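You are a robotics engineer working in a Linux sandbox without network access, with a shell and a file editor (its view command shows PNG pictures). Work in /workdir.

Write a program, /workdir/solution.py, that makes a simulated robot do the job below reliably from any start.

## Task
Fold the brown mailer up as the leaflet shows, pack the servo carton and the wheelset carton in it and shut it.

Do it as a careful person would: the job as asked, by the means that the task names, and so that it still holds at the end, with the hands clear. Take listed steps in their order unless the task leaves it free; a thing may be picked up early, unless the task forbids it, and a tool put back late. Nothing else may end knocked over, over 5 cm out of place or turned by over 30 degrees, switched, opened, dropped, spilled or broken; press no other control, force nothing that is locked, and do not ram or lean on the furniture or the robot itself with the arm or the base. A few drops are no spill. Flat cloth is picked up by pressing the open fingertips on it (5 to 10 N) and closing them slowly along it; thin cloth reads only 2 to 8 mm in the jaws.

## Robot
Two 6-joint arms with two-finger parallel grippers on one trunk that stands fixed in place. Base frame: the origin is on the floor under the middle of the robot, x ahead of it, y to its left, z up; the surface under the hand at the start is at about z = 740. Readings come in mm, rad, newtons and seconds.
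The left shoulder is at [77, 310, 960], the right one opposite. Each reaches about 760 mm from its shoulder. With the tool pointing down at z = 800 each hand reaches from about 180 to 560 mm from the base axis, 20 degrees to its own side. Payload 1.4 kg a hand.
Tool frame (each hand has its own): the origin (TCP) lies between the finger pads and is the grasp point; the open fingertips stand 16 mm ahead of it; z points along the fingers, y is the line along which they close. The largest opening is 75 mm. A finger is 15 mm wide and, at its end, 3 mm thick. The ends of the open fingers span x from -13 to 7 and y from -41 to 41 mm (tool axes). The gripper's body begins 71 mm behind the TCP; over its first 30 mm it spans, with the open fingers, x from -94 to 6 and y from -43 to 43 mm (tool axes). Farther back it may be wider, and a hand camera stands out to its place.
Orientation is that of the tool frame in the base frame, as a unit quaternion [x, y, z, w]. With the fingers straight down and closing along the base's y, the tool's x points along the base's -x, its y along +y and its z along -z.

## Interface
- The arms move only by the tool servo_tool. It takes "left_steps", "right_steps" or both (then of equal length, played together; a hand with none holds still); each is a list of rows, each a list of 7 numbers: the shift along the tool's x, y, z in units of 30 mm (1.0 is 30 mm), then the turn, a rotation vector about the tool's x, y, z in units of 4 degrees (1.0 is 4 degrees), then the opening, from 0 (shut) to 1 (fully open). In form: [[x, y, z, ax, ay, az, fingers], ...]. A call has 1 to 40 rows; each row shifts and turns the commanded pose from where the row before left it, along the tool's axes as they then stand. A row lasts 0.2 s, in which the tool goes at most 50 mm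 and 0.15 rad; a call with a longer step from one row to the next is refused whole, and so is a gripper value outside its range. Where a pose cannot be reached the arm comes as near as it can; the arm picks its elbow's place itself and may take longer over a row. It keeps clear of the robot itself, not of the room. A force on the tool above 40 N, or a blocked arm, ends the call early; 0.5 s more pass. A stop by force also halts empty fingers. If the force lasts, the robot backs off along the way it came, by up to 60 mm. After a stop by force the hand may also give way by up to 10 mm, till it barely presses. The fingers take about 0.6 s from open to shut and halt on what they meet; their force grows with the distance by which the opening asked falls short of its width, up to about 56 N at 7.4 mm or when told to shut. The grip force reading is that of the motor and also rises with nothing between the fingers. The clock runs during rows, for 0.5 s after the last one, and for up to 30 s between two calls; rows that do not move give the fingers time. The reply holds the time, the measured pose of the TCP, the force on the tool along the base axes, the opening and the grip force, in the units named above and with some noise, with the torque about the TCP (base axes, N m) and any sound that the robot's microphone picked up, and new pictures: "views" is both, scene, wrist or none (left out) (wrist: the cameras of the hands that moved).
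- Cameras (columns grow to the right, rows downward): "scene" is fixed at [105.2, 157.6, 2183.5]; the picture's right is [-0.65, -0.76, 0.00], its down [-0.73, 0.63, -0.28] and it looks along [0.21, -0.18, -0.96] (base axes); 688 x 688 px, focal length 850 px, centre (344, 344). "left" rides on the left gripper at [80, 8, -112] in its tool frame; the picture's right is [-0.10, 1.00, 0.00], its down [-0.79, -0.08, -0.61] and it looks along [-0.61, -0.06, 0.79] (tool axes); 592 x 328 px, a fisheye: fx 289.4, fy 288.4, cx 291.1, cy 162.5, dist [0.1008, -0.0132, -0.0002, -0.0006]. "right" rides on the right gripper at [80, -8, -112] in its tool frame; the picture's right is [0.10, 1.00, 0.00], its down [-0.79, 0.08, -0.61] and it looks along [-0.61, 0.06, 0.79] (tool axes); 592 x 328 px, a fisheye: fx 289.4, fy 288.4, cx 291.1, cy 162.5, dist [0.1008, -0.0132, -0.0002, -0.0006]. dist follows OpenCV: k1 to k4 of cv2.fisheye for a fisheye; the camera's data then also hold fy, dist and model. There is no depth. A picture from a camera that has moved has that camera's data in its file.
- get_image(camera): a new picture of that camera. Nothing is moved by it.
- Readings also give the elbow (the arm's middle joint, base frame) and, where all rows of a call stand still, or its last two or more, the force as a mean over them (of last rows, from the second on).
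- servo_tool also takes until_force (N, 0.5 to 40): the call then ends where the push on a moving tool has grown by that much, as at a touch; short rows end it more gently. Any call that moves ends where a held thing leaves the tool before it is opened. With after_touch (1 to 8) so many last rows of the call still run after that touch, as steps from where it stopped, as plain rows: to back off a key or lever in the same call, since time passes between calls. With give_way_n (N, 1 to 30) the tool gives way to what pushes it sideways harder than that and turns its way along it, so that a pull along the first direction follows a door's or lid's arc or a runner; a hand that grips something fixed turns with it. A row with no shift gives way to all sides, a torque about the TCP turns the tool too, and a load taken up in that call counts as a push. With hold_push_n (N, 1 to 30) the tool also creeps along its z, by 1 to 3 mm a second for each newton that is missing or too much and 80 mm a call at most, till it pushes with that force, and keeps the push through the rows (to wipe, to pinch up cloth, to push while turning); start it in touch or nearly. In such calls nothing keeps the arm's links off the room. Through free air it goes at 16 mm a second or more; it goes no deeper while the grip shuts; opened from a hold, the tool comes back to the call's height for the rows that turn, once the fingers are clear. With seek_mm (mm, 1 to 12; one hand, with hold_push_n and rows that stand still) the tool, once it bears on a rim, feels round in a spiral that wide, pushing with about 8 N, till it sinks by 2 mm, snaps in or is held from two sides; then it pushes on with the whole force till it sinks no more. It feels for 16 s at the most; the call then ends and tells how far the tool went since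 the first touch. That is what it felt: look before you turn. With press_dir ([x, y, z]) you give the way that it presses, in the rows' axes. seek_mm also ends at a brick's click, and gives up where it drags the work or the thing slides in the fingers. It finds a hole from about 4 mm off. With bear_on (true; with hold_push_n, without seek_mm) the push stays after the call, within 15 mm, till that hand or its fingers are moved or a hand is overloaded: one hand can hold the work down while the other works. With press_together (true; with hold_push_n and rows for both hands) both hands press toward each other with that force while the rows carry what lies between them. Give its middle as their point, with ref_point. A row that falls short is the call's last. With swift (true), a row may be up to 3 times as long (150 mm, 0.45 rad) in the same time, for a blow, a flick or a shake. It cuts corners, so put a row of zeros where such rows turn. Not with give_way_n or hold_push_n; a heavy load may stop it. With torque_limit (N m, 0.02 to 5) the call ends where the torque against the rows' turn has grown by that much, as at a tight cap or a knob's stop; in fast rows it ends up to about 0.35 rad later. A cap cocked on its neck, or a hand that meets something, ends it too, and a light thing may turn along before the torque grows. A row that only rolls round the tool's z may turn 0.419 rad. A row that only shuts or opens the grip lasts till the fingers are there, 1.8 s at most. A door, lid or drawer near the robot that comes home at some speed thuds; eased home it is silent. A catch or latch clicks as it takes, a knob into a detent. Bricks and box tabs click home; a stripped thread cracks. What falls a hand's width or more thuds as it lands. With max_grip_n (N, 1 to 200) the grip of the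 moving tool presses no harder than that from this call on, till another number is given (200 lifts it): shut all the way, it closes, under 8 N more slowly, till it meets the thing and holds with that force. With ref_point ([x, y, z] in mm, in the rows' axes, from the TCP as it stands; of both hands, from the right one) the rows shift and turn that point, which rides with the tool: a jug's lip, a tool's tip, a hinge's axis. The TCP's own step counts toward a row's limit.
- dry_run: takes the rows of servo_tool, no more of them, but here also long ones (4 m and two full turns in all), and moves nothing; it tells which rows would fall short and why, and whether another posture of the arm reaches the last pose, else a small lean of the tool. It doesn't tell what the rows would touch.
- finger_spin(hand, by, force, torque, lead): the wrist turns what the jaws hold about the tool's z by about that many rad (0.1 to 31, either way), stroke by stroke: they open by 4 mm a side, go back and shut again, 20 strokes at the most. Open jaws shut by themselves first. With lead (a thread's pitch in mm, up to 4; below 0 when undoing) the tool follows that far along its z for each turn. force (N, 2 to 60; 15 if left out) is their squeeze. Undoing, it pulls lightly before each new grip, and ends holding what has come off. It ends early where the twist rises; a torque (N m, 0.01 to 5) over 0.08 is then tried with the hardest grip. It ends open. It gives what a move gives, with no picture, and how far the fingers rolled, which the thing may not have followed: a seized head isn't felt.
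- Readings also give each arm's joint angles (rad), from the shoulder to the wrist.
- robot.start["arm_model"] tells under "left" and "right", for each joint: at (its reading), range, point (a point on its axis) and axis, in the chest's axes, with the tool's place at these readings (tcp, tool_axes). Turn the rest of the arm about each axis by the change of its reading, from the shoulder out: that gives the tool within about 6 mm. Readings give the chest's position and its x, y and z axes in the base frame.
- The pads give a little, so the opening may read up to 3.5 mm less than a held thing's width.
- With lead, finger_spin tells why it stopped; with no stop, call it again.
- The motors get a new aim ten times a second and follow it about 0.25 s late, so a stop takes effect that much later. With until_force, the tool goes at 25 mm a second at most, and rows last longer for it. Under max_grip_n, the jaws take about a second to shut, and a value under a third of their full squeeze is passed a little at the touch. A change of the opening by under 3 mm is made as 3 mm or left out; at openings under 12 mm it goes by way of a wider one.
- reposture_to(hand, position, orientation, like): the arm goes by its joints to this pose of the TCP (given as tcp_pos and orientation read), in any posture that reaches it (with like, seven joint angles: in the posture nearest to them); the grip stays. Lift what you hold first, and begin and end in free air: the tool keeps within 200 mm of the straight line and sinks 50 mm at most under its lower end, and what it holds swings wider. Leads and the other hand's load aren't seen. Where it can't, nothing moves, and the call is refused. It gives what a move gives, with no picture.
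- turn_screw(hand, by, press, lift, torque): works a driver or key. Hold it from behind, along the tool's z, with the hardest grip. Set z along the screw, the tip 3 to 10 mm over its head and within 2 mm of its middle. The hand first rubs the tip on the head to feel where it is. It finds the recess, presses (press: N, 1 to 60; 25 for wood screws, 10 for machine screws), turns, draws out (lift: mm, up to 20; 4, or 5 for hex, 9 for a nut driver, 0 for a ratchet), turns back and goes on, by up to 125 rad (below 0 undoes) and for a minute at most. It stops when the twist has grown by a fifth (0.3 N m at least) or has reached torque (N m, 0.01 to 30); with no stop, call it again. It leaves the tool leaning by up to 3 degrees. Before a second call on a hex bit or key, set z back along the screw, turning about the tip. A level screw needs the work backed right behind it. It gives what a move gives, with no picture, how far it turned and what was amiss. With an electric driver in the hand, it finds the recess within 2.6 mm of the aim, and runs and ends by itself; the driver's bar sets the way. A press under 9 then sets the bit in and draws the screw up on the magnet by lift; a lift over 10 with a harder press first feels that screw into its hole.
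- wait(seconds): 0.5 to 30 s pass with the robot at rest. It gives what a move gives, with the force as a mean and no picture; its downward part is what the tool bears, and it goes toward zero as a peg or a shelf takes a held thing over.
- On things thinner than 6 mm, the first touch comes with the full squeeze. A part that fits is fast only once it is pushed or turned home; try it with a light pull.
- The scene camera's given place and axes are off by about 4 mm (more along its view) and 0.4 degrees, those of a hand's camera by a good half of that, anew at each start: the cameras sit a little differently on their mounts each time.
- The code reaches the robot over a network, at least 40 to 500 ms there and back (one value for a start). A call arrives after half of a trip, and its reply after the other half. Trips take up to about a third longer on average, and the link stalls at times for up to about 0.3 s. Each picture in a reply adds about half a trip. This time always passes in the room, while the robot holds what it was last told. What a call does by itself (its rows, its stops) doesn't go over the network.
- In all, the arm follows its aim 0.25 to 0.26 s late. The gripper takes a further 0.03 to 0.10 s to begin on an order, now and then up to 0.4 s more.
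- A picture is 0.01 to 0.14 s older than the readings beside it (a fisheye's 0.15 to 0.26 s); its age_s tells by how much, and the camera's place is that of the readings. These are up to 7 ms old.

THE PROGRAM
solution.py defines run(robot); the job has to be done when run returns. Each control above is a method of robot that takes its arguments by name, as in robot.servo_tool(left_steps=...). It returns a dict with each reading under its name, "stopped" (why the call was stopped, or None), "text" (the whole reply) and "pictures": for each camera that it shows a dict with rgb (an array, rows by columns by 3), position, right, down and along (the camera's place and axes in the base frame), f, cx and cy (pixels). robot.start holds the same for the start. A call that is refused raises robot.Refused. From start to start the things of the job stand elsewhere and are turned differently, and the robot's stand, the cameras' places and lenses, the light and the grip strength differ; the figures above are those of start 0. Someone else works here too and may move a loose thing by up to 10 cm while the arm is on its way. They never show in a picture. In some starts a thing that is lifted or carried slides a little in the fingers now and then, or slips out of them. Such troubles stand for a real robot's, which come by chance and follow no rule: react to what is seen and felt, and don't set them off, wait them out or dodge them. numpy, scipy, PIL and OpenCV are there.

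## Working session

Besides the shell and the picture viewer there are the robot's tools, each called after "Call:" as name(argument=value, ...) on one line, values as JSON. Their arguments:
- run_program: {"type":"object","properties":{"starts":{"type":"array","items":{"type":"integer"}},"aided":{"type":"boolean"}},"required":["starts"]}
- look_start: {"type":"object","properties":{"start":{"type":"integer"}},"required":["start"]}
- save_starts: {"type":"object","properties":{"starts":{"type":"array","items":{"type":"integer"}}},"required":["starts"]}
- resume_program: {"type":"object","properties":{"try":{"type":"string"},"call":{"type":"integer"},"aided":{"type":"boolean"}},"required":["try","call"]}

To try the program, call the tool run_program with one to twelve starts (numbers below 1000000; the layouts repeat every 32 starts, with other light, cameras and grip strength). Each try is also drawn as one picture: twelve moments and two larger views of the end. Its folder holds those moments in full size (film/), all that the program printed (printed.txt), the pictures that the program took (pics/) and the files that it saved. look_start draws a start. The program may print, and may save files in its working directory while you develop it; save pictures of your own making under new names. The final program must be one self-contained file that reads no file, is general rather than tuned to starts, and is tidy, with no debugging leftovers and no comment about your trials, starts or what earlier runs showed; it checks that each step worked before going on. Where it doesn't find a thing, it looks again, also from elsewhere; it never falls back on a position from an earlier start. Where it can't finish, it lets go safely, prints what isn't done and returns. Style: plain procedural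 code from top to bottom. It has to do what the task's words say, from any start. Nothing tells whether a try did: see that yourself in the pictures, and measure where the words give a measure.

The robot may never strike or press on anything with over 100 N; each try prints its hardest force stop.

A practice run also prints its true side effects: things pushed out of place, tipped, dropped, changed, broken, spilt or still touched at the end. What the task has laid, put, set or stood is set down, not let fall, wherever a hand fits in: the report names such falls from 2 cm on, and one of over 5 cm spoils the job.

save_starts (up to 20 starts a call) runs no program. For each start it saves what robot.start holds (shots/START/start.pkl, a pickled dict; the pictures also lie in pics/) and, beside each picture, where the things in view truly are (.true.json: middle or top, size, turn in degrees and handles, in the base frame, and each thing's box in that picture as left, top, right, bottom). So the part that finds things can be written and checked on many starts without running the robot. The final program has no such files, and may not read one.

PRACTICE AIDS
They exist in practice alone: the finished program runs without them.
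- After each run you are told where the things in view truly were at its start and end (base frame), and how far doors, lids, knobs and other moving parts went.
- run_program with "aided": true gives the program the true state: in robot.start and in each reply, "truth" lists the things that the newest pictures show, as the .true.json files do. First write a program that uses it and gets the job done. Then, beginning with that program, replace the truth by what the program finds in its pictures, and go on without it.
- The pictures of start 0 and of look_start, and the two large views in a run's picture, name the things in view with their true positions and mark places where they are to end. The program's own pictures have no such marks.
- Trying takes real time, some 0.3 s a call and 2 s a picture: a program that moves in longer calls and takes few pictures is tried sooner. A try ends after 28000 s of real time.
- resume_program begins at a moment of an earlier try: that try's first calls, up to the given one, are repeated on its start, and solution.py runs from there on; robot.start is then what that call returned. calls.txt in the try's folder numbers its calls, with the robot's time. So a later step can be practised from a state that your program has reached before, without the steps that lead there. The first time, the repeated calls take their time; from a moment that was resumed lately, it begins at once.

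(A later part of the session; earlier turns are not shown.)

```bash
cd /workdir && sed -n 1,480p steps.py
```

```text
from sight import *

CARD = 3.0
WORK = vec(417, 0, 0)                               # the box's pose for folding its sides and lid


class Stop(Exception):
    """The job cannot go on."""


def note(tag, hand=None, finger=0):
    rb = STATE['robot']
    miss = STATE.pop('miss', 0)
    more = (hand[0], where(hand, finger), 'f', __import__('dev').force(hand)) if hand else ()
    say(rb.n, round(STATE['reply']['t']), tag, *more, *(('MISS', miss) if miss > .5 else ()))


# ---------------------------------------------------------------- the mailer's frame

def at(hand, ahead, out, up):
    """A place in the mailer's frame; out runs to the hand's own side."""
    origin, axes = frame(STATE['pose'])
    return origin + axes @ vec(ahead, SIDE[hand] * out, up)


def way(hand, place, angles, grip=0.0, finger=0, push=(0, 0, 0)):
    """A waypoint for the outer (1) or inner (-1) fingertip, or for their middle (0).

    The tool is leant to its camera's side, tilted outward, and twisted so that the camera swings outward."""
    (tilt, lean, twist), s = angles, SIDE[hand]
    R = rz(STATE['pose'][2] - s * twist) @ rx(-s * tilt) @ ry(-lean) @ DOWN
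    return at(hand, *place) - R[:, 1] * s * finger * 37.5 * grip, R, grip, at(hand, *push) - at(hand, 0, 0, 0)


def where(hand, finger=0):
    """A fingertip's place as (ahead, out, up)."""
    origin, axes = frame(STATE['pose'])
    p, R = true_pose(hand, joints(hand))
    p = p + R[:, 1] * SIDE[hand] * finger * STATE['reply'][hand + '_width'] / 2
    return axes.T @ (p - origin) * vec(1, SIDE[hand], 1)


def on_arc(hand, crease, degrees, radius, angles, across=0, along=0, grip=0.0, finger=0, off=4):
    """A waypoint behind a panel that stands at an angle, pushing across it and along it toward its crease."""
    point, flat, up = np.array(crease, float)
    c, s = np.cos(np.radians(degrees)), np.sin(np.radians(degrees))
    radial, normal = c * flat + s * up, c * up - s * flat
    return way(hand, point + radius * radial - off * normal, angles, grip, finger, across * normal - along * radial)


def polar(hand, crease, finger=0):
    """A fingertip's angle about a crease and its distance from it."""
    point, flat, up = np.array(crease, float)
    d = where(hand, finger) - point
    return np.degrees(np.arctan2(d @ up, d @ flat)), np.hypot(d @ up, d @ flat)


def expect(folds, spread=0):
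    """Notes the angles that creases should have now, and how far they may be off."""
    STATE['folds'].update(folds)
    STATE['meant'].update(folds)
    STATE['loose'] = {name: s for name, s in {**STATE['loose'], **dict.fromkeys(folds, spread)}.items() if s}


def look(*failures, camera='scene'):
    """Finds the mailer again; tells whether it is folded as expected rather than in one of these other ways."""
    view, = snap(camera)
    cases = [(failure, {**STATE['loose'], **dict.fromkeys(failure, 12)}) for failure in ({}, *failures)]
    fits = [fit_mailer(view, STATE['pose'], {**STATE['folds'], **failure}, loose) for failure, loose in cases]
    if min(fit['wrong'] for fit in fits) > 120:
        for k, (failure, loose) in enumerate(cases):
            folds = {**STATE['meant'], **failure}
            rough = search_mailer(view, folds, STATE['pose'][2] + np.arange(-48, 49, 4))
            starts = [STATE['pose'] + change for change in ((10, 0, 0), (-10, 0, 0), (0, 10, 4), (0, -10, -4))]
            starts += [rough] * int(np.linalg.norm((rough - STATE['pose'])[:2]) < 180)
            fits[k] = min([fit_mailer(view, start, folds, loose) for start in starts] + [fits[k]], key=lambda fit: fit['cost'] + fit['wrong'])
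    best = int(np.argmin([fit['cost'] + fit['wrong'] + 120 * (k > 0) for k, fit in enumerate(fits)]))
    STATE.update(pose=fits[best]['pose'], folds=fits[best]['folds'], loose=cases[best][1])
    STATE['meant'].update(cases[best][0])
    say(STATE['robot'].n, 'look', STATE['pose'], 'err', STATE['pose'] - STATE['robot'].pose(), 'cost', round(fits[best]['cost']), 'wrong', fits[best]['wrong'], [round(f['cost'] + f['wrong'] - fits[0]['cost'] - fits[0]['wrong']) for f in fits[1:]], ' '.join('%s=%.0f' % (''.join(w[0] for w in n.split()), STATE['folds'][n]) for n in STATE['loose']), '|', STATE['robot'].angles())
    if np.abs((STATE['pose'] - WORK)[:2] / [190, 300]).max() > 1:
        raise Stop('the mailer has got out of reach')
    return best == 0


def is_near(pose, limits):
    return np.abs((STATE['pose'] - pose) / limits).max() < 1


def stays(limits=(20, 20, 8)):
    """Looks whether the mailer still lies where it did."""
    before = STATE['pose']
    look()
    return is_near(before, limits)


def park(*hands):
    play({hand: swing(hand, vec(140, 535 * SIDE[hand], 930), DOWN, 1) for hand in hands})
    for hand in hands:
        regain(hand)


def beside(hand):
    return way(hand, (-70, 200, 130), (30, 15, 20))


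def draw_near(*hands):
    play({hand: swing(hand, *beside(hand)[:3]) for hand in hands}, rest=0)


def aside(hand):
    move(hand, beside(hand), speed=250)
    regain(hand)


def grasp(hand, waypoint, newtons):
    """Shuts the fingers at a waypoint and waits till they bear; gives their opening."""
    reply = move(hand, waypoint, rest=5, max_grip_n=newtons)
    for _ in range(3):
        if reply[hand + '_grip_force'] < newtons / 3:
            reply = play({hand: stay(hand)}, rest=2)
    return reply[hand + '_width']


def release(*hands):
    """Ends the hands' pushes where their fingertips have got to, and lifts them."""
    for hand in hands:
        ARM[hand].update(goal=joints(hand), trim=np.zeros(6))
    play({hand: trace(hand, [goal(hand), (goal(hand)[0] + [0, 0, 40], goal(hand)[1])]) for hand in hands})


# ---------------------------------------------------------------- getting ready

def survey():
    """Finds the flat blank; pictures of it from several postures give the arms' true geometry."""
    for attempt in range(4):
        view, = snap('scene')
        STATE['edge'] = find_table_edge(view)
        pose = STATE['pose'] = fit_mailer(view, search_mailer(view, {}, range(0, 360, 4)), {}, {})['pose']
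        shots = [('scene', view['picture'], None)]
        for hand, s in SIDE.items():
            for yaw, head, tilt, height in ((-40, 0, 0, 130), (-130, -40, 25, 100), (-20, -130, 35, 90), (60, -40, 30, 100), (-70, 30, 35, 110)):
                R = rz(head * s) @ ry(-tilt) @ rz((yaw - head) * s) @ DOWN
                p = vec(min(pose[0] + 20, 430), pose[1] + 20 * s, TABLE + height + 15 * attempt) - 30 * R[:, 0]
                while solve_joints(hand, p, R)[0][2] < 1.1:
                    p[:2] += .05 * (ARM[hand]['points'][0] - p)[:2]
                picture = play({hand: swing(hand, p, R)}, rest=2, views='wrist')['pictures'][hand]
                shots.append((hand, picture, joints(hand)))
            park(hand)
        if stays(3):
            for reaches in ((40, 30, 25, 15, 8, 4, 3, 3), (15, 8, 4, 3, 3)):
                views = fit_views(shots, STATE['pose'], reaches)
                STATE['pose'] = calibrate(views, STATE['pose'])
            cameras = [view['name'] for view in views]
            say('cal', STATE['pose'], STATE['edge'], [round(float(v['misfit']), 1) for v in views])
            if 'scene' in cameras and all(cameras.count(hand) >= 3 for hand in SIDE):
                return
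    raise Stop('the flat mailer was not found')


def drag(target):
    """Slides the flat blank toward a pose under a fingertip of each hand."""
    start, down = STATE['pose'], vec(0, 0, -5)
    angle = wrap(target[2] - start[2])
    angle = np.clip(1.4 * angle + np.clip(3 * angle, -9, 9), -60, 60)
    axes = {hand: rz(-50 * s) @ ry(-30) @ DOWN for hand, s in SIDE.items()}
    spots = {hand: [vec(*(start + (target - start) * k)[:2], TABLE + 4) + rz(angle * (k - .5)) @ vec(-10, 85 * s, 0)
                    for k in np.linspace(0, 1, 6)] for hand, s in SIDE.items()}
    if min(tip(hand)[2] for hand in SIDE) > TABLE + 100:
        play({hand: swing(hand, spots[hand][0] + [0, 0, 60], axes[hand], 0) for hand in SIDE}, rest=0)
        if not stays(8):
            return
    play({hand: trace(hand, [(spots[hand][0] + [0, 0, 18], axes[hand])]) for hand in SIDE}, rest=0)
    play({hand: trace(hand, [(spots[hand][0], axes[hand])], 40) for hand in SIDE}, rest=0)
    play({hand: trace(hand, [(spots[hand][0], axes[hand], 0, down)]) for hand in SIDE}, rest=0)
    shift = {hand: tip(hand) - spots[hand][0] for hand in SIDE}
    rows = int(max(np.linalg.norm(spots[hand][1] - spots[hand][0]) for hand in SIDE) / 14) + 1
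    paths = {hand: [] for hand in SIDE}
    for hand in SIDE:
        for a, b in zip(spots[hand], spots[hand][1:]):
            pull = 3 * (b - a) / (np.linalg.norm(b - a) + .5)
            paths[hand] += [(solve_joints(hand, a + (b - a) * k / rows, axes[hand], ARM[hand]['goal'])[0], 0, down + pull)
                            for k in range(1, rows + 1)]
    play(paths)
    for _ in range(2):
        short = {hand: (spots[hand][-1] + shift[hand] - tip(hand)) * [1, 1, 0] for hand in SIDE}
        if max(np.linalg.norm(v) for v in short.values()) < 4:
            break
        play({hand: trace(hand, [(goal(hand)[0] + np.clip(short[hand], -20, 20), axes[hand], 0, ARM[hand]['push'])], 60)
              for hand in SIDE})
    release(*SIDE)
    STATE['pose'] = vec(*target[:2], start[2] + angle * .6)
    look()


def lay_out(hand):
    """Brings the blank before the robot, with its front wall toward this hand."""
    target = vec(388, 40 * SIDE[hand], -74 * SIDE[hand])
    for _ in range(8):
        drag(target)
        if abs(wrap(STATE['pose'][2] - target[2])) < 6 and np.linalg.norm((STATE['pose'] - target)[:2]) < 18:
            play({hand: trace(hand, [(goal(hand)[0] + [0, 60 * s, 50], goal(hand)[1])]) for hand, s in SIDE.items()})
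            return
    raise Stop('the flat mailer could not be slid into reach')


# ---------------------------------------------------------------- front and back wall

def hold(hand, ahead, out, angles, grip, newtons):
    """Pins the card to the table with the fingertips; spread, they also keep it from turning."""
    move(hand, way(hand, (ahead, out, 22), angles, grip), rest=0)
    move(hand, way(hand, (ahead, out, 4), angles, grip), speed=40, rest=0)
    move(hand, way(hand, (ahead, out, 4), angles, grip, push=(0, 0, -newtons)), speed=80)
    note('hold', hand)


def slip_under(hand, start, end, angles):
    """Slides the shut fingertips under a raised edge, clear of the table, on which they would jam."""
    move(hand, way(hand, np.add(start, (0, 0, 22)), angles), way(hand, np.add(start, (0, 0, 4)), angles), rest=0)
    move(hand, way(hand, np.add(start, np.subtract(end, start) * .15), angles), speed=40)
    settle(hand, within=2, tries=2)
    note('before', hand)
    move(hand, way(hand, end, angles), speed=60)
    note('under', hand)


def peel(hand, crease, radius, twist, preload, stages):
    """Lifts a flat edge by the friction of one pad, far enough to leave it raised; tells whether the pad held."""
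    point, flat, up = np.array(crease, float)
    grip, edge = .4, point + radius * flat
    move(hand, way(hand, edge + 8 * flat + 16 * up, (12, 0, twist), grip, 1), rest=0)
    move(hand, way(hand, edge + 8 * flat - 3 * up, (12, 0, twist), grip, 1, -5 * up), speed=30)
    low = where(hand, 1)[2] * up
    move(hand, way(hand, edge - flat + low - up, (12, 0, twist), grip, 1, -2 * flat - 5 * up),
         way(hand, edge - flat + low - 2 * up, (12, 0, twist), grip, 1, -preload * flat - 5 * up),
         way(hand, edge - flat + low - 2 * up, (12, 0, twist), grip, 1, -preload * flat - 2.5 * up), speed=40, rest=2)
    note('edge', hand, 1)
    crease, held = (point + low, flat, up), []
    for stage in stages:
        move(hand, *[on_arc(hand, crease, a, radius - 2 - .3 * max(a - 10, 0), (max(min(12 + a, 22) - a, -14), 0, twist),
                            min(a / 8, 1.2), preload, grip, 1, 0) for a in stage], speed=100, rest=0)
        held.append(polar(hand, crease, 1)[1] > radius - 25 - .7 * (stage[-1] - 16))
        note('peel %d polar %.0f %.0f' % (stage[-1], *polar(hand, crease, 1)), hand, 1)
        if not held[-1]:
            break
    a = stage[-1]
    move(hand, *[on_arc(hand, crease, a - d, radius + r, (max(22 - a + d, -14), 0, twist), 0, 0, grip, 1, 0)
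                 for d, r in ((3, 0), (10, 8), (16, 28))])
    return all(held)


def raise_front_half(hand):
    """Peels the front edge up while the other hand pins the back wall, which leaves both creases a little bent."""
    other, pin = OTHER[hand], (25, 8, 90)
    for _ in range(6):
        play({other: swing(other, *way(other, (80, -26, 70), pin)[:3]),
              hand: swing(hand, *way(hand, (-128, 26, 70), (12, 0, -90), .4, 1)[:3])}, rest=0)
        hold(other, 80, -26, pin, 0, 14)
        if not stays():
            release(other)
            park(*SIDE)
            lay_out(hand)
            continue
        if peel(hand, ((54, 26, 0), (-1, 0, 0), (0, 0, 1)), 173, -90, 8, ((2, 5, 10, 16, 22, 28), (33, 38, 43))):
            expect({'back wall': 8}, 4)
            return
        release(other)
        look()
    raise Stop('the front wall could not be lifted off the table')


def fold_front_wall(hand):
    """Gets a fingertip under the front wall and bends it far enough over to stay upright."""
    other, pin, low = OTHER[hand], (35, 10, 90), (53, 3, -98)
    crease = (-54, 26, 1.5), (-1, 0, 0), (0, 0, 1)
    for _ in range(3):
        if STATE['folds'].get('front wall', 0) < 25:
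            raise_front_half(hand)
        slip_under(hand, (-145, 26, 8), (-108, 26, 8), low)
        release(other)
        move(other, way(other, (10, -26, 50), pin))
        hold(other, 0, -26, pin, 0, 14)
        move(hand, *[on_arc(hand, crease, a, max(45, 58 - a / 5), (min(53, 75 - a / 3.2), 3, -98), 4 + 2 * (a > 140), 1)
                     for a in (25, 40, 55, 70, 85, 100, 115, 130, 146)], speed=70)
        note('push polar %.0f %.0f' % polar(hand, crease), hand)
        STATE['robot'].wait(seconds=8)
        move(hand, *[on_arc(hand, crease, a, 48, (35, 0, -90)) for a in (120, 100, 70)], way(hand, (-150, 26, 90), (35, 0, -90)))
        expect({'front wall': 81}, 4)
        if look({'front wall': 10}, {'front wall': 45}):
            return
        release(other)
    raise Stop('the front wall does not stay up')


def fold_back_wall(hand):
    """Pins the far side flap with the other hand and bends the back wall over by its lid."""
    other, pin, low = OTHER[hand], (0, 39, 9), (52, 15, 74)
    crease = (54, 0, 1.5), (1, 0, 0), (0, 0, 1)
    for attempt in range(3):
        move(other, way(other, (-110, 120, 100), (15, 20, -45), .75), way(other, (-22, 197, 70), pin, .65), rest=0)
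        hold(other, -22, 197, pin, .65, 14)
        if not attempt:
            release(hand)
            move(hand, way(hand, (150, 0, 90), (35, 10, 85)), speed=200, rest=0)
        move(hand, way(hand, (305, 0, 70), low), speed=200, rest=0)
        look()
        slip_under(hand, (308, 0, 11), (250, 0, 11), low)
        move(hand, *[on_arc(hand, crease, a, np.interp(a, (60, 130), (192, 150)),
                            low + np.clip((a - 70) / 70, 0, 1) * vec(-14, -5, 14), 1.3 + (a > 140))
                     for a in (10, 25, 40, 55, 70, 85, 100, 115, 130, 140, 148)])
        note('push polar %.0f %.0f' % polar(hand, crease), hand)
        STATE['robot'].wait(seconds=8)
        move(hand, *[on_arc(hand, crease, a, 152, (45, 10, 80)) for a in (130, 110, 90, 70)])
        release(other)
        move(other, way(other, (-90, 150, 110), (10, 15, -45), .5), speed=200, rest=0)
        park(hand)
        expect({'back wall': 78}, 8)
        expect({'lid': 4})
        if look({'back wall': 8}, {'back wall': 40}):
            return
    raise Stop('the back wall does not stay up')


# ---------------------------------------------------------------- holding the box

def on_front_wall(hand, out, twist, lean, up=46, grip=0.0, push=0, wall=None):
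    """A waypoint that takes the front wall by its faces."""
    slant = 90 - (wall or STATE['folds']['front wall'])
    return way(hand, (-53.5 - up * np.tan(np.radians(slant)), out, up), (-slant * np.sign(twist), lean, twist), grip, 0, (0, 0, -push))


def pinch(hand, *hold):
    """Takes the standing front wall."""
    STATE['hold'] = hold
    for _ in range(6):
        move(hand, on_front_wall(hand, *hold, 92, .5), speed=200, rest=0)
        if stays():
            move(hand, on_front_wall(hand, *hold, 46, .5), rest=0)
            settle(hand)
            width = grasp(hand, on_front_wall(hand, *hold), 30)
            note('pinched %.1f' % width, hand)
            if stays() and 1 < width < 5:
                return
            let_go(hand)
    raise Stop('the front wall could not be gripped')


def unpinch(hand):
    """Ends a hand's push, opens it where it has got to and lifts it over the walls."""
    if ARM[hand]['push'].any():
        move(hand, goal(hand))
    ARM[hand].update(goal=joints(hand), trim=np.zeros(6))
    p, R = goal(hand)
    move(hand, (p, R), (p, R, .5), rest=2)
    move(hand, (vec(p[0], p[1], max(p[2], TABLE + 100)), R), rest=0)


def carry(hand, target):
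    """Slides the mailer to a pose by its front wall."""
    start, path = STATE['pose'], []
    for k in np.linspace(0, 1, 5)[1:]:
        STATE['pose'] = start + k * (target - start)
        path.append(on_front_wall(hand, *STATE['hold']))
    move(hand, *path, speed=90)
    settle(hand)


def bear_down(hand):
    """Sets the gripped front wall upright and pins the mailer by it."""
    move(hand, on_front_wall(hand, *STATE['hold'], push=8, wall=90))
    expect({'front wall': 90})
    look()


def take_hold(hand):
    """Grips the front wall near the hand's own end, slides the mailer back into place and pins it."""
    move(hand, way(hand, (-60, 170, 120), (20, 20, 30), .5), on_front_wall(hand, 105, 90, 34, 95, .5), speed=200, rest=0)
    pinch(hand, 50, 90, 34)
    if not is_near(WORK, (6, 8, 3)):
        carry(hand, WORK)
    bear_down(hand)


def let_go(hand):
    unpinch(hand)
    aside(hand)
    if not STATE['latched']:
        expect({'front wall': 82})
    look()


def square_up(hand):
    """Slides the open box back into place if it has been moved."""
    look()
    for _ in range(3):
        if is_near(WORK, (20, 25, 8)) or STATE['folds']['lid'] > 16:
            return
        draw_near(hand)
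        take_hold(hand)
        let_go(hand)
        park(hand)


def turn_square(hand):
    """Turns the mailer till its front wall faces the robot, and leaves the other hand holding it."""
    other, s = OTHER[hand], SIDE[hand]
    expect({'front wall': 82})
    pinch(hand, 0, -90, 0)
    carry(hand, vec(410, 50 * s, -22 * s))
    unpinch(hand)
    park(hand)
    look()
    for _ in range(3):
        play({other: swing(other, *on_front_wall(other, 24, 90, 34, 120, .6)[:3])}, rest=0)
        pinch(other, 24, 90, 34)
        carry(other, WORK)
        bear_down(other)
        if is_near(WORK, (15, 15, 5)):
            return
        let_go(other)
    raise Stop('the mailer could not be turned square')


# ---------------------------------------------------------------- ears and side walls

def swing_flap(hand, crease, course, entry, off, exit, newtons, inward=6):
    """Comes in behind a standing flap from the side and pushes it round its crease; tells whether it got round.

    The course gives radius, tilt, lean and twist for angles of the flap. Stage by stage, the fingertip makes up
    for what it has trailed and for what the holding hand has given way."""
    def setting(degrees):
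        return [np.interp(degrees, list(course), column) for column in np.transpose(list(course.values()))]

    def stage(degrees, force=0, off=6):
        radius, *angles = setting(degrees)
        return on_arc(hand, crease, degrees, radius, angles, force, off=off)

    def give(p):
        now, axes_now = true_pose(other, joints(other))
        return now + axes_now @ axes.T @ (p - start) - p

    other, top = OTHER[hand], max(course)
    p, R = stage(0, off=off)[:2]
    move(hand, (p + at(hand, 0, entry, 0) - at(hand, 0, 0, 0), R, 0), speed=160, rest=0)
    move(hand, stage(0, off=off), stage(0, off=min(off - 4, 15)), rest=0)
    settle(hand, within=3, tries=2)
    start, axes = true_pose(other, joints(other))
    flat, up = (at(hand, *direction) - at(hand, 0, 0, 0) for direction in crease[1:])
    hinge, lead, degrees, lag = np.cross(flat, up), np.zeros(3), 0, 0
    for _ in range(14):
        degrees = min(degrees + np.clip(32 - lag, 2, top / 7.9), top)
        p, R, grip, push = stage(degrees, min(newtons, degrees / 6))
        flap = turn(hinge * np.radians(degrees)) @ np.transpose([flat, up, hinge])
        move(hand, (p + give(p) + flap @ lead, R, grip, push), speed=70)
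        short = (p + give(p) - tip(hand)) @ flap
        lag = np.degrees(np.arctan2(short[1], setting(degrees)[0] - short[0]))
        lead = np.clip(lead + .7 * short, (-inward, -16, -8), (10, 16, 8))
        note('%d polar %.0f %.0f short %s lag %.0f lead %s give %s' % (degrees, *polar(hand, crease), short, lag, lead, give(p) @ flap))
        if degrees == top:
            break
    move(hand, (p + give(p) + flap @ lead, R, grip, push), rest=30)
    note('flap polar %.0f %.0f' % polar(hand, crease), hand)
    swept = degrees == top and np.abs((p + give(p) - tip(hand)) @ flap).max() < 15 and np.linalg.norm(give(p)) < 20
    move(hand, stage(degrees - 25), stage(min(degrees - 30, 80), off=10), (at(hand, *exit), stage(60)[1]))
    return swept


def behind_wing(hand, degrees, out=117):
    """A waypoint with the shut fingertips behind the lid's wing, for an angle of the back wall."""
    return on_arc(hand, ((54, out, 1.5), (1, 0, 0), (0, 0, 1)), degrees, 123, (58, 12 + max(80 - degrees, 0) / 4, -3))


def push_back_wall(hand):
    """Pushes the lid from behind, at its wing, till the back wall stands upright."""
    start = min(STATE['folds']['back wall'] - 14, 55)
    move(hand, behind_wing(hand, start, 165), behind_wing(hand, start), speed=160, rest=0)
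    move(hand, *[behind_wing(hand, degrees) for degrees in (65, 80, 99)], speed=80)
    note('nudged', hand)
```

```bash
cd /workdir && sed -n 480,1003p steps.py
```

```text
def leave_back_wall(hand):
    move(hand, behind_wing(hand, 78), speed=30, rest=0)
    move(hand, behind_wing(hand, 74, 170))
    expect({'back wall': 81}, 6)


def fold_ears(hand):
    """Swings both ears of the hand's side in."""
    front, back = hand + ' front ear', hand + ' back ear'
    swing_flap(hand, ((-54, 85, 24), (0, 1, 0), (1, 0, 0)),
               {0: (36, 48, 11, -16), 90: (36, 55, 5, -15), 150: (36, 57, 2, -8)}, 60, 18, (-32, 170, 40), 2)
    expect({front: 85})
    for _ in range(3):
        if STATE['folds']['back wall'] < 72:
            push_back_wall(hand)
            leave_back_wall(hand)
        slope = np.tan(np.radians(90 - STATE['folds']['back wall']))
        swing_flap(hand, ((54 + 22 * slope, 85, 22), (0, 1, 0), (-1, 0, 0)),
                   {0: (35, 50, 8, 0), 40: (35, 54, -3, -10), 90: (35, 58, -8, -22), 155: (35, 58, -8, -42)},
                   45, 14 + 35 * slope, (35, 170, 40), 2)
        if not STATE['latched']:
            push_back_wall(hand)
            leave_back_wall(hand)
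        aside(hand)
        expect({back: 85})
        if look({back: 0}):
            return
    raise Stop(f'the {back} does not stay in')


def ease_lid(hand):
    """Pushes the lid a little back, out of the side flap's way."""
    angles = (20, 48, 0)
    move(hand, way(hand, (10, 60, 145), angles), speed=200, rest=0)
    move(hand, way(hand, (76, 60, 145), angles, push=(2, 0, 0)), speed=70, rest=3)
    note('eased', hand)
    move(hand, way(hand, (10, 90, 145), angles), rest=0)
    expect({'lid': -2}, 5)


def straddle(hand, ahead, outer, inner, lean, inward, down):
    """A waypoint with the outer and the inner fingertip at two places (out, up) on either side of the side wall."""
    d = vec(*outer) - inner
    return way(hand, (ahead, *outer), (np.degrees(np.arctan2(-d[1], d[0])), lean, 0), np.linalg.norm(d) / 75, 1, (0, -inward, -down))


LOOSE = 13.5 / 75                                   # the opening that slides on the side wall
PALM = vec(3, 0, -75)


def on_side_wall(hand, lean, grip=0.0, push=0, tilt=0):
    """A waypoint astride the side wall, low down."""
    return way(hand, (27, 85 - tilt / 2, 12), (tilt, lean, 0), grip, 0, (0, 0, -push))


def squeeze(hand, newtons):
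    width = move(hand, on_side_wall(hand, 39), speed=40, rest=7, max_grip_n=newtons)[hand + '_width']
    note('squeezed %d: %.1f gf %.1f' % (newtons, width, STATE['reply'][hand + '_grip_force']), hand)
    return width


def raise_side(hand):
    """Stands the outer wall up and spreads the fingers, one behind it and one behind the inner wall."""
    crease, low = ((0, 88, 1.5), (0, 1, 0), (0, 0, 1)), (53, 10, 0)
    if STATE['folds'].get(hand + ' outer wall', 0) > 25:
        move(hand, way(hand, (0, 230, 120), low), way(hand, (0, 200, 30), low), speed=160, rest=0)
        move(hand, *[on_arc(hand, crease, a, 55, low, 2) for a in (25, 45, 60, 75)], speed=70)
        return
    for _ in range(4):
        move(hand, way(hand, (0, 235, 60), (12, 0, 0), .4, 1), speed=200, rest=0)
        look()
        if peel(hand, ((0, 88, 0), (0, 1, 0), (0, 0, 1)), 136, 0, 7, ((2, 5, 10, 16), (22, 28))):
            break
    look()
    slip_under(hand, (0, 248, 7), (0, 202, 8), low)
    move(hand, *[on_arc(hand, crease, a, min(105, 145 - a / 2), low, 1.5) for a in (15, 30, 45, 60, 75, 88)], speed=90)
    note('up polar %.0f %.0f' % polar(hand, crease), hand)
    move(hand, straddle(hand, 0, (125, 56), (90, 103), 10, 1.5, 0), speed=30, max_grip_n=200)


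def roll_side(hand):
    """Rolls the inner wall over the ears and squeezes it up to them; tells whether the fingers then hold the whole wall."""
    for stage in ((0, (104, 55), (66, 104), 15, 2, 0), (0, (93, 48), (50, 92), 24, 3, 1), (5, (91, 48), (42, 66), 33, 3, 3),
                  (15, (91, 34), (50, 36), 35, 2, 3), (27, (93, 18), (62, 18), 39, 0, 1)):
        move(hand, straddle(hand, *stage), speed=50, max_grip_n=200)
        note('roll %s' % where(hand, -1), hand, 1)
    return 7 < close_side(hand) < 16


def close_side(hand):
    """Squeezes the side wall; its inner edge catches on the base and comes free each time the grip is eased."""
    for _ in range(6):
        width = squeeze(hand, 35)
        if width < 11.5:
            break
        move(hand, on_side_wall(hand, 39, (width + 7) / 75), speed=40, rest=3)
    return width


def clicks():
    return str(STATE['heard']).count('click')


def lock_side(hand):
    """Presses the tabs home with the palm on the wall's top.

    The fingers hold the tabs over their slots, lightly: in a firm grip the inner wall would not slide down."""
    for light in (9, 7, 11, 8, 13, 9):
        move(hand, on_side_wall(hand, 41, LOOSE), on_side_wall(hand, 45, LOOSE, 0, 2.5), speed=40, rest=2, max_grip_n=200)
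        ARM[hand]['bearing'] = PALM
        for lean, grip, squeeze, push in ((49, LOOSE, 25, 6), (46, LOOSE, light, -1), (46, 0, light, -1), (49, 0, light, 12),
                                          (49, 0, light, 27), (49, LOOSE, 25, 27), (49, LOOSE, 25, 8), (46, 0, 25, 4)):
            move(hand, on_side_wall(hand, lean, grip, push, 2.5), speed=40, rest=9 if push > 20 and not grip else 4, max_grip_n=squeeze)
            note('palm %d w %.1f gf %.1f F %.0f' % (push, STATE['reply'][hand + '_width'], STATE['reply'][hand + '_grip_force'], STATE['reply'][hand + '_contact_force'][2]), hand)
        ARM[hand]['bearing'] = TIP
        if clicks() >= 2:
            return


def fold_side(hand):
    """Folds the side wall of the hand's side and locks its tabs in the base."""
    other, walls = OTHER[hand], [hand + ' outer wall', hand + ' wall top', hand + ' inner wall']
    for _ in range(5):
        STATE['heard'] = []
        draw_near(*SIDE)
        take_hold(other)
        if STATE['folds'].get(walls[0], 0) < 25:
            fold_ears(hand)
        if STATE['latched']:
            ease_lid(hand)
        raise_side(hand)
        rolled = roll_side(hand)
        expect(dict.fromkeys(walls + [hand + ' front ear', hand + ' back ear'], 90))
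        if rolled:
            lock_side(hand)
        unpinch(hand)
        aside(hand)
        unpinch(other)
        aside(other)
        park(*SIDE)
        if look(*(dict(zip(walls, angles)) for angles in ((0, 10, 5), (50, 25, 5), (55, 50, 60)))) and clicks():
            STATE['latched'] = True
            expect({'back wall': 89, 'front wall': 90})
            return
    raise Stop(f'the {hand} side wall does not lock')


# ---------------------------------------------------------------- cartons

def locate(name):
    """Looks for a carton from above and, failing that, from both hands in several places."""
    for spot in (None, (280, 430), (300, 250), (420, 300), (200, 330)):
        if spot:
            play({hand: swing(hand, vec(spot[0], spot[1] * s, 1020), DOWN, 1) for hand, s in SIDE.items()}, rest=2)
        found = find_carton(name, snap('scene')) or find_carton(name, snap(*SIDE))
        if found:
            return found
    raise Stop(f'the {name} is nowhere to be seen')


def over_carton(hand, pose, leans, height):
    """A waypoint across a carton's width: the one that suits the arm best and keeps its camera off the robot."""
    def strain(R):
        q, miss = solve_joints(hand, p, R)
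        nearest = p[0] + min(R[0] @ corner for corner in ((106, 0, -130), (-96, 0, -110)))
        return miss + abs(q[5]) + abs(q[3]) + max(195 - nearest, 0) / 5

    p = vec(pose[0], pose[1], TABLE + height)
    return p, min((rz(pose[2] + half) @ ry(-lean) @ DOWN for half in (0, 180) for lean in leans), key=strain)


def take(name, leans, found=None):
    """Picks a carton up where a close look shows it; gives the hand and the carton's size as it lies, or None."""
    for attempt in range(5):
        pose, size = found or locate(name)
        hand = 'left' if pose[1] > 0 else 'right'
        p, R = over_carton(hand, pose, leans, size[2] - 12)
        play({hand: swing(hand, p + [0, 0, 50] - 25 * R[:, 2] + 25 * R[:, 0] * [1, 1, 0], R, 1)}, rest=2)
        found = find_carton(name, snap(hand)) or attempt % 2 and (pose, size)
        note('hover %s %s' % (pose, found and found[0]))
        if found and np.linalg.norm((found[0] - pose)[:2]) < 25 and abs(wrap(found[0][2] - pose[2], 180)) < 20:
            p, R = vec(*found[0][:2], p[2]), rz(wrap(found[0][2] - pose[2], 180)) @ R
            move(hand, (p + [0, 0, 30], R), (p, R), speed=100, rest=0)
            settle(hand, within=2, tries=1)
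            width = grasp(hand, (p, R, 0), 10)
            note('took %.1f %.1f' % (width, STATE['reply'][hand + '_grip_force']))
            if abs(width - size[1] + 1) < 5:
                STATE['load'] = hand, size
                move(hand, (p + [0, 0, 25], R), speed=60, rest=0)
                return hand, size
            move(hand, (p, R, 1), (p + [0, 0, 90], R), rest=0)
            break
        if not found or found[0][1] * SIDE[hand] <= 0:
            park(hand)
    park(hand)
    return None


def lower(hand, p, R):
    """Lowers the carton to its place; tells whether nothing was in its way."""
    move(hand, (p + [0, 0, 12], R), speed=100, rest=0)
    return not move(hand, (p - [0, 0, 2], R), speed=30)['stopped'] and tip(hand)[2] < p[2] + 8


def leave(hand, size):
    """Lets go of the lowered carton; tells whether it was still in the hand."""
    (p, R), width = goal(hand), STATE['reply'][hand + '_width']
    note('put %.1f' % width, hand)
    STATE['load'] = None
    move(hand, (p, R, (size[1] + 9) / 75), rest=2)
    move(hand, (p + [0, 0, 97], R), speed=100, rest=0)
    return width > size[1] - 6


def put_aside(hand, size):
    """Sets the lifted carton down beyond the blank's flaps; gives how it then lies, or None."""
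    R, spot = goal(hand)[1], vec(400, 400 * SIDE[hand], 0)
    there, axes = vec(*spot[:2], TABLE + size[2] - 12), rz(-np.degrees(np.arctan2(-R[0, 1], R[1, 1]))) @ R
    move(hand, (there + [0, 0, 25], axes), rest=0)
    lower(hand, there, axes)
    kept = leave(hand, size)
    park(hand)
    return (spot, size) if kept else None


def set_aside(name):
    """Takes a carton out of the way; gives how it then lies."""
    for _ in range(6):
        taken = take(name, (20, 0))
        lying = taken and put_aside(*taken)
        if lying:
            return lying
    raise Stop(f'the {name} does not stay in the fingers')


def shows_inside(name, camera):
    """Whether a new picture shows a carton's top within the box's walls."""
    (view,), (origin, axes) = snap(camera), frame(STATE['pose'])
    eye = view['camera'][0]
    share = 1 - (CARD + CARTONS[name][2]) / (eye[2] - TABLE)
    middles = [(eye[:2] + (patch.mean(0) - eye[:2]) * share - origin[:2]) @ axes[:2, :2] for patch in carton_patches(view, name)]
    say('packed', camera, middles)
    return any(abs(ahead) < 54 and abs(out) < 80 for ahead, out in middles)


def is_packed(name, hand):
    """Looks into the box from above and, failing that, with the hand's camera."""
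    look()
    if shows_inside(name, 'scene'):
        return True
    play({hand: swing(hand, *way(hand, (-32, 75, 170), (0, 0, 90), 1)[:3])}, rest=3)
    inside = shows_inside(name, hand)
    park(hand)
    return inside


def lay_in(hand, size):
    """Lowers the lifted carton into its half of the box; tells whether it got there."""
    for _ in range(3):
        square_up(OTHER[hand])
        there, axes = way(hand, (3, 27, CARD + size[2] - 12), (0, 32, 0))[:2]
        route = [(at(hand, 0, 230, 35), axes), (at(hand, 0, 150, 95), axes), (there + [0, 0, 85], axes)]
        move(hand, *route, rest=0)
        settle(hand, within=2, tries=1)
        if stays((10, 10, 6)) and lower(hand, there, axes) and stays((12, 12, 8)):
            return True
        move(hand, route[2], (vec(400, 320 * SIDE[hand], TABLE + 95), axes), (vec(400, 400 * SIDE[hand], TABLE + 35), axes))
    return False


def pack(name, lying):
    """Packs a carton that has been set aside."""
    for _ in range(4):
        taken = take(name, (32,), lying)
        if taken and lay_in(*taken):
            hand = taken[0]
            leave(*taken)
            aside(hand)
            park(hand)
            if is_packed(name, hand):
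                return
        elif taken:
            put_aside(*taken)
        if abs((locate(name)[0] - STATE['pose'])[:2] @ rz(STATE['pose'][2])[:2, :2] / [60, 95]).max() < 1:
            return
        lying = set_aside(name)
    raise Stop(f'the {name} is not in the box')


# ---------------------------------------------------------------- lid

def fold_wing(hand, top=163):
    """Bends the lid's wing far enough over to stay square; short of that, it would land on the side wall."""
    other, wing = OTHER[hand], hand + ' lid wing'
    for _ in range(4):
        draw_near(*SIDE)
        take_hold(other)
        if STATE['folds']['lid'] > 5:
            ease_lid(hand)
            aside(hand)
        swept = swing_flap(hand, ((54, 77, 104), (0, 1, 0), (-1, 0, 0)),
                           {0: (37, 55, 8, 0), 60: (39, 57, -2, -14), top: (39, 60, -2, -38)}, 45, 22, (20, 180, 125), 2.5)
        aside(hand)
        unpinch(other)
        aside(other)
        park(*SIDE)
        expect({wing: 90})
        if look({wing: 10}) and swept:
            return
    raise Stop(f'the {wing} does not stay in')


def fold_tuck(hand):
    """Bends the tuck flap over, while the other hand clamps the lid across its flat wing."""
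    other, clamp = OTHER[hand], (3, 68, 90)
    crease = (53, -5, 171), (0, 0, 1), (-1, 0, 0)
    course = {0: (42, 55, 5, 0), 18: (42, 54, 5, 3), 53: (41, 50, 8, 20), 88: (40, 27, 27, 58), 116: (40, 3, 33, 83)}
    for _ in range(5):
        square_up(other)
        draw_near(*SIDE)
        clear, swept = way(other, (50, 175, 166), clamp, .95), None
        move(other, clear, speed=200, rest=0)
        if stays():
            move(other, way(other, (50, 57, 118), clamp, .95), speed=80, rest=0)
            settle(other, within=2, tries=2)
            width = grasp(other, way(other, (55, 57, 118), clamp), 45)
            note('clamped %.1f' % width, other)
            if stays() and 1 < width < 5:
                move(other, way(other, (55, 57, 118), clamp, push=(-1, 0, -6)))
                swept = swing_flap(hand, crease, course, 150, 32, (20, 170, 220), 4, inward=0)
                move(other, way(other, (55, 57, 118), clamp))
                expect({'tuck flap': 65})
            move(other, (*goal(other), .8), rest=2)
            move(other, clear, rest=0)
        aside(other)
        aside(hand)
        park(*SIDE)
        if look({'tuck flap': 10}) and swept:
            return
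    raise Stop('the tuck flap does not stay bent')


def on_lid(lid, radius, tuck=None, off=3):
    """A place (ahead, up) on the lid's outer face, or on the tuck flap's."""
    def along(degrees):
        return vec(-np.sin(np.radians(degrees)), np.cos(np.radians(degrees)))

    if tuck is None:
        return vec(54, 66.5) + radius * along(lid) + off * along(lid - 90)
    return vec(54, 66.5) + 104.5 * along(lid) + radius * along(lid + tuck) + off * along(lid + tuck - 90)


def fork(hand, rear, front, ahead=0, down=0):
    """A waypoint with the fingertips at two places (ahead, up), one behind the other."""
    d = rear - front
    angles = np.degrees(np.arctan2(-d[1], d[0])), 25, 90
    return way(hand, (rear[0], -5, rear[1]), angles, np.linalg.norm(d) / 75, 1, (ahead, 0, -down))


def pin_side(hand):
    """Pins the box by the top of a side wall, clear of the lid and its wing; tells whether the box was still there."""
    angles = (42, 8, 0)
    touch, press = way(hand, (0, 81, 69), angles), way(hand, (0, 81, 69), angles, push=(0, -1.3, -18))
    move(hand, way(hand, (0, 130, 110), angles), way(hand, (0, 81, 80), angles), rest=0)
    settle(hand)
    if not stays((8, 5, 5)):
        return False
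    move(hand, touch, speed=30, rest=0)
    move(hand, press, speed=60)
    note('pinned', hand)
    return stays((14, 10, 8)) and where(hand)[2] > 52


def tip_lid(hand):
    """Bends the lid forward from behind, so that it stays leaning over the box; tells whether its wings went in."""
    angles = (-14, 33, 90)
    move(hand, way(hand, (70, 110, 215), angles), way(hand, (86, -15, 210), angles), speed=160, rest=0)
    move(hand, way(hand, (84, -15, 155), angles), speed=70, rest=0)
    for lid in (15, 35, 55):
        ahead, up = on_lid(lid, 88, off=5)
        move(hand, way(hand, (ahead, -15, up), angles, push=(-1.5, 0, 0)), speed=70)
        note('lid %d %s pin %s' % (lid, STATE['robot'].pose(), where(OTHER[hand])), hand)
    went = where(hand)[2] < 138
    move(hand, way(hand, (45, -15, 160), angles), way(hand, (40, -10, 200), angles), speed=70, rest=0)
    move(hand, way(hand, (20, 170, 200), angles), speed=200)
    expect({'lid': 24 if went else 7}, 8)
    look()
    return went


def tuck_in(hand, bend):
    """With one fingertip on the lid and one on the tuck flap, steers the flap in behind the front wall.

    The less the flap is bent on the way, the better it holds the lid. The hand makes up for what it has trailed."""
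    start, lead = STATE['folds']['lid'] - 1, np.zeros(3)
    front = on_lid(start, 34, 47)
    move(hand, fork(hand, front + (62, 42), front + (0, 34)), speed=160, rest=0, max_grip_n=200)
    move(hand, fork(hand, front + (62, 0), front), speed=70)
    settle(hand, within=2, tries=2)
    note('astride', hand, -1)
    for lid, tuck, gap, radius, ahead in ((start + 2, 85, 10, 34, 1), (start / 2 + 23, 100, 5, 34, 1.5), (44, 107, 3, 34, 2),
                                          (45, bend - 5, 3, 34, 2), (48, bend, 3, 34, 2.5), (56, bend, 3, 34, 3),
                                          (64, bend - 6, 3, 31, 2.5), (71, 103, 3, 22, 1), (77, 92, 3, 13, -.5)):
        p, R, grip, push = fork(hand, on_lid(lid, 72, off=gap), on_lid(lid, radius, tuck, 2), ahead, 3 + (lid > 70))
        move(hand, (p + lead, R, grip, push), speed=40)
        lead = np.clip(lead + (.3 if gap > 3 else .7) * (p - tip(hand)) * [1, 0, 1], -15, 15)
        note('fork %d %d w %.0f/%.0f short %s lead %s %s' % (lid, tuck, STATE['reply'][hand + '_width'], grip * 75, p - tip(hand), lead, STATE['robot'].pose()), hand, -1)
        if np.linalg.norm(p - tip(hand)) > 22:
            return False
    return True


def press_lid(hand):
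    """Presses the lid home with the rear fingertip; the other one stays clear of the flap."""
    if where(hand)[2] > 150:
        move(hand, fork(hand, vec(-14, 130), vec(-84, 125)), rest=0)
    for lid, up, newtons in ((80, 82, 4), (90, 84, 4), (90, 84, 8)):
        move(hand, fork(hand, on_lid(lid, 74), vec(-86, up), -1, newtons), speed=40)
        note('down %d' % lid, hand, 1)
    play({hand: stay(hand)}, rest=30)
    note('pressed', hand, 1)


def is_shut(hand):
    """Checks from above and from the side that the lid is down with its flaps inside."""
    STATE['loose'] = {}
    expect({'lid': 90, 'tuck flap': 90, 'left lid wing': 90, 'right lid wing': 90})
    if not look({'lid': 54, 'tuck flap': 60}, {'lid': 25, 'tuck flap': 65}):
        return False
    play({hand: swing(hand, *way(hand, (0, 160, 170), (0, 8, 90), 1)[:3])}, rest=3)
    shut = look({'lid': 75}, {'lid': 60}, camera=hand)
    park(hand)
    return shut


def shut_lid(hand):
    other = OTHER[hand]
    for bend in (119, 123, 126, 128, 128):
        for _ in range(4):
            square_up(other)
            play({other: swing(other, *way(other, (-20, 200, 130), (42, 8, 0))[:3]),
                  hand: swing(hand, *way(hand, (20, 200, 200), (-14, 33, 90))[:3])}, rest=0)
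            if pin_side(other):
                break
            release(other)
            aside(other)
            park(*SIDE)
        else:
            raise Stop('the box could not be pinned')
        wings_in = STATE['folds']['lid'] > 16 or tip_lid(hand)
        if wings_in and (STATE['folds']['lid'] > 68 or tuck_in(hand, bend)):
            press_lid(hand)
        if tip(hand)[2] < TABLE + 180:
            move(hand, goal(hand), (goal(hand)[0] + [0, 0, 8], goal(hand)[1], .95), (goal(hand)[0] + [-10, 0, 70], goal(hand)[1]), speed=50)
        note('shut', hand)
        release(other)
        aside(other)
        park(*SIDE)
        if not wings_in:
            look()
            for side in SIDE:
                fold_wing(side, 172)
        elif is_shut(hand):
            return
    raise Stop('the lid does not stay shut')


# ---------------------------------------------------------------- the job

def fold_walls():
    """Makes an open box of the flat blank."""
    look()
    first = 'left' if STATE['pose'][2] < 0 else 'right'
    second = OTHER[first]
    lay_out(first)
    fold_front_wall(first)
    fold_back_wall(second)
    turn_square(first)
    play({first: swing(first, *way(first, (-70, 200, 110), (48, 11, -16))[:3])}, rest=0)
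    fold_ears(first)
    let_go(second)
    fold_side(second)
    fold_side(first)


def fold_lid_flaps():
    expect({'left lid wing': 3, 'right lid wing': 3, 'lid': 0}, 6)
    look()
    fold_wing('left')
    fold_tuck('left')
    fold_wing('right')


def withdraw():
    """Lets go of whatever the hands hold and takes them clear."""
    if STATE['load']:
        put_aside(*STATE['load'])
    for hand in SIDE:
        if tip(hand)[2] < TABLE + 170:
            unpinch(hand)
            aside(hand)
    park(*SIDE)


def run(robot):
    set_up(robot)
    undone = ['the mailer is not folded up', *(f'the {name} is not packed' for name in CARTONS), 'the lid is not shut']
    try:
        park(*SIDE)
        survey()
        lying = {name: set_aside(name) for name in CARTONS}
        fold_walls()
        undone.pop(0)
        for name in CARTONS:
            pack(name, lying[name])
            undone.pop(0)
        fold_lid_flaps()
        shut_lid('right')
        print('Done: the mailer is folded, packed and shut.')
    except (Stop, robot.Refused) as reason:
        say('STOP', reason)
        print(f'Stopped, because {reason}. Not done: {"; ".join(undone)}.')
        withdraw()
```

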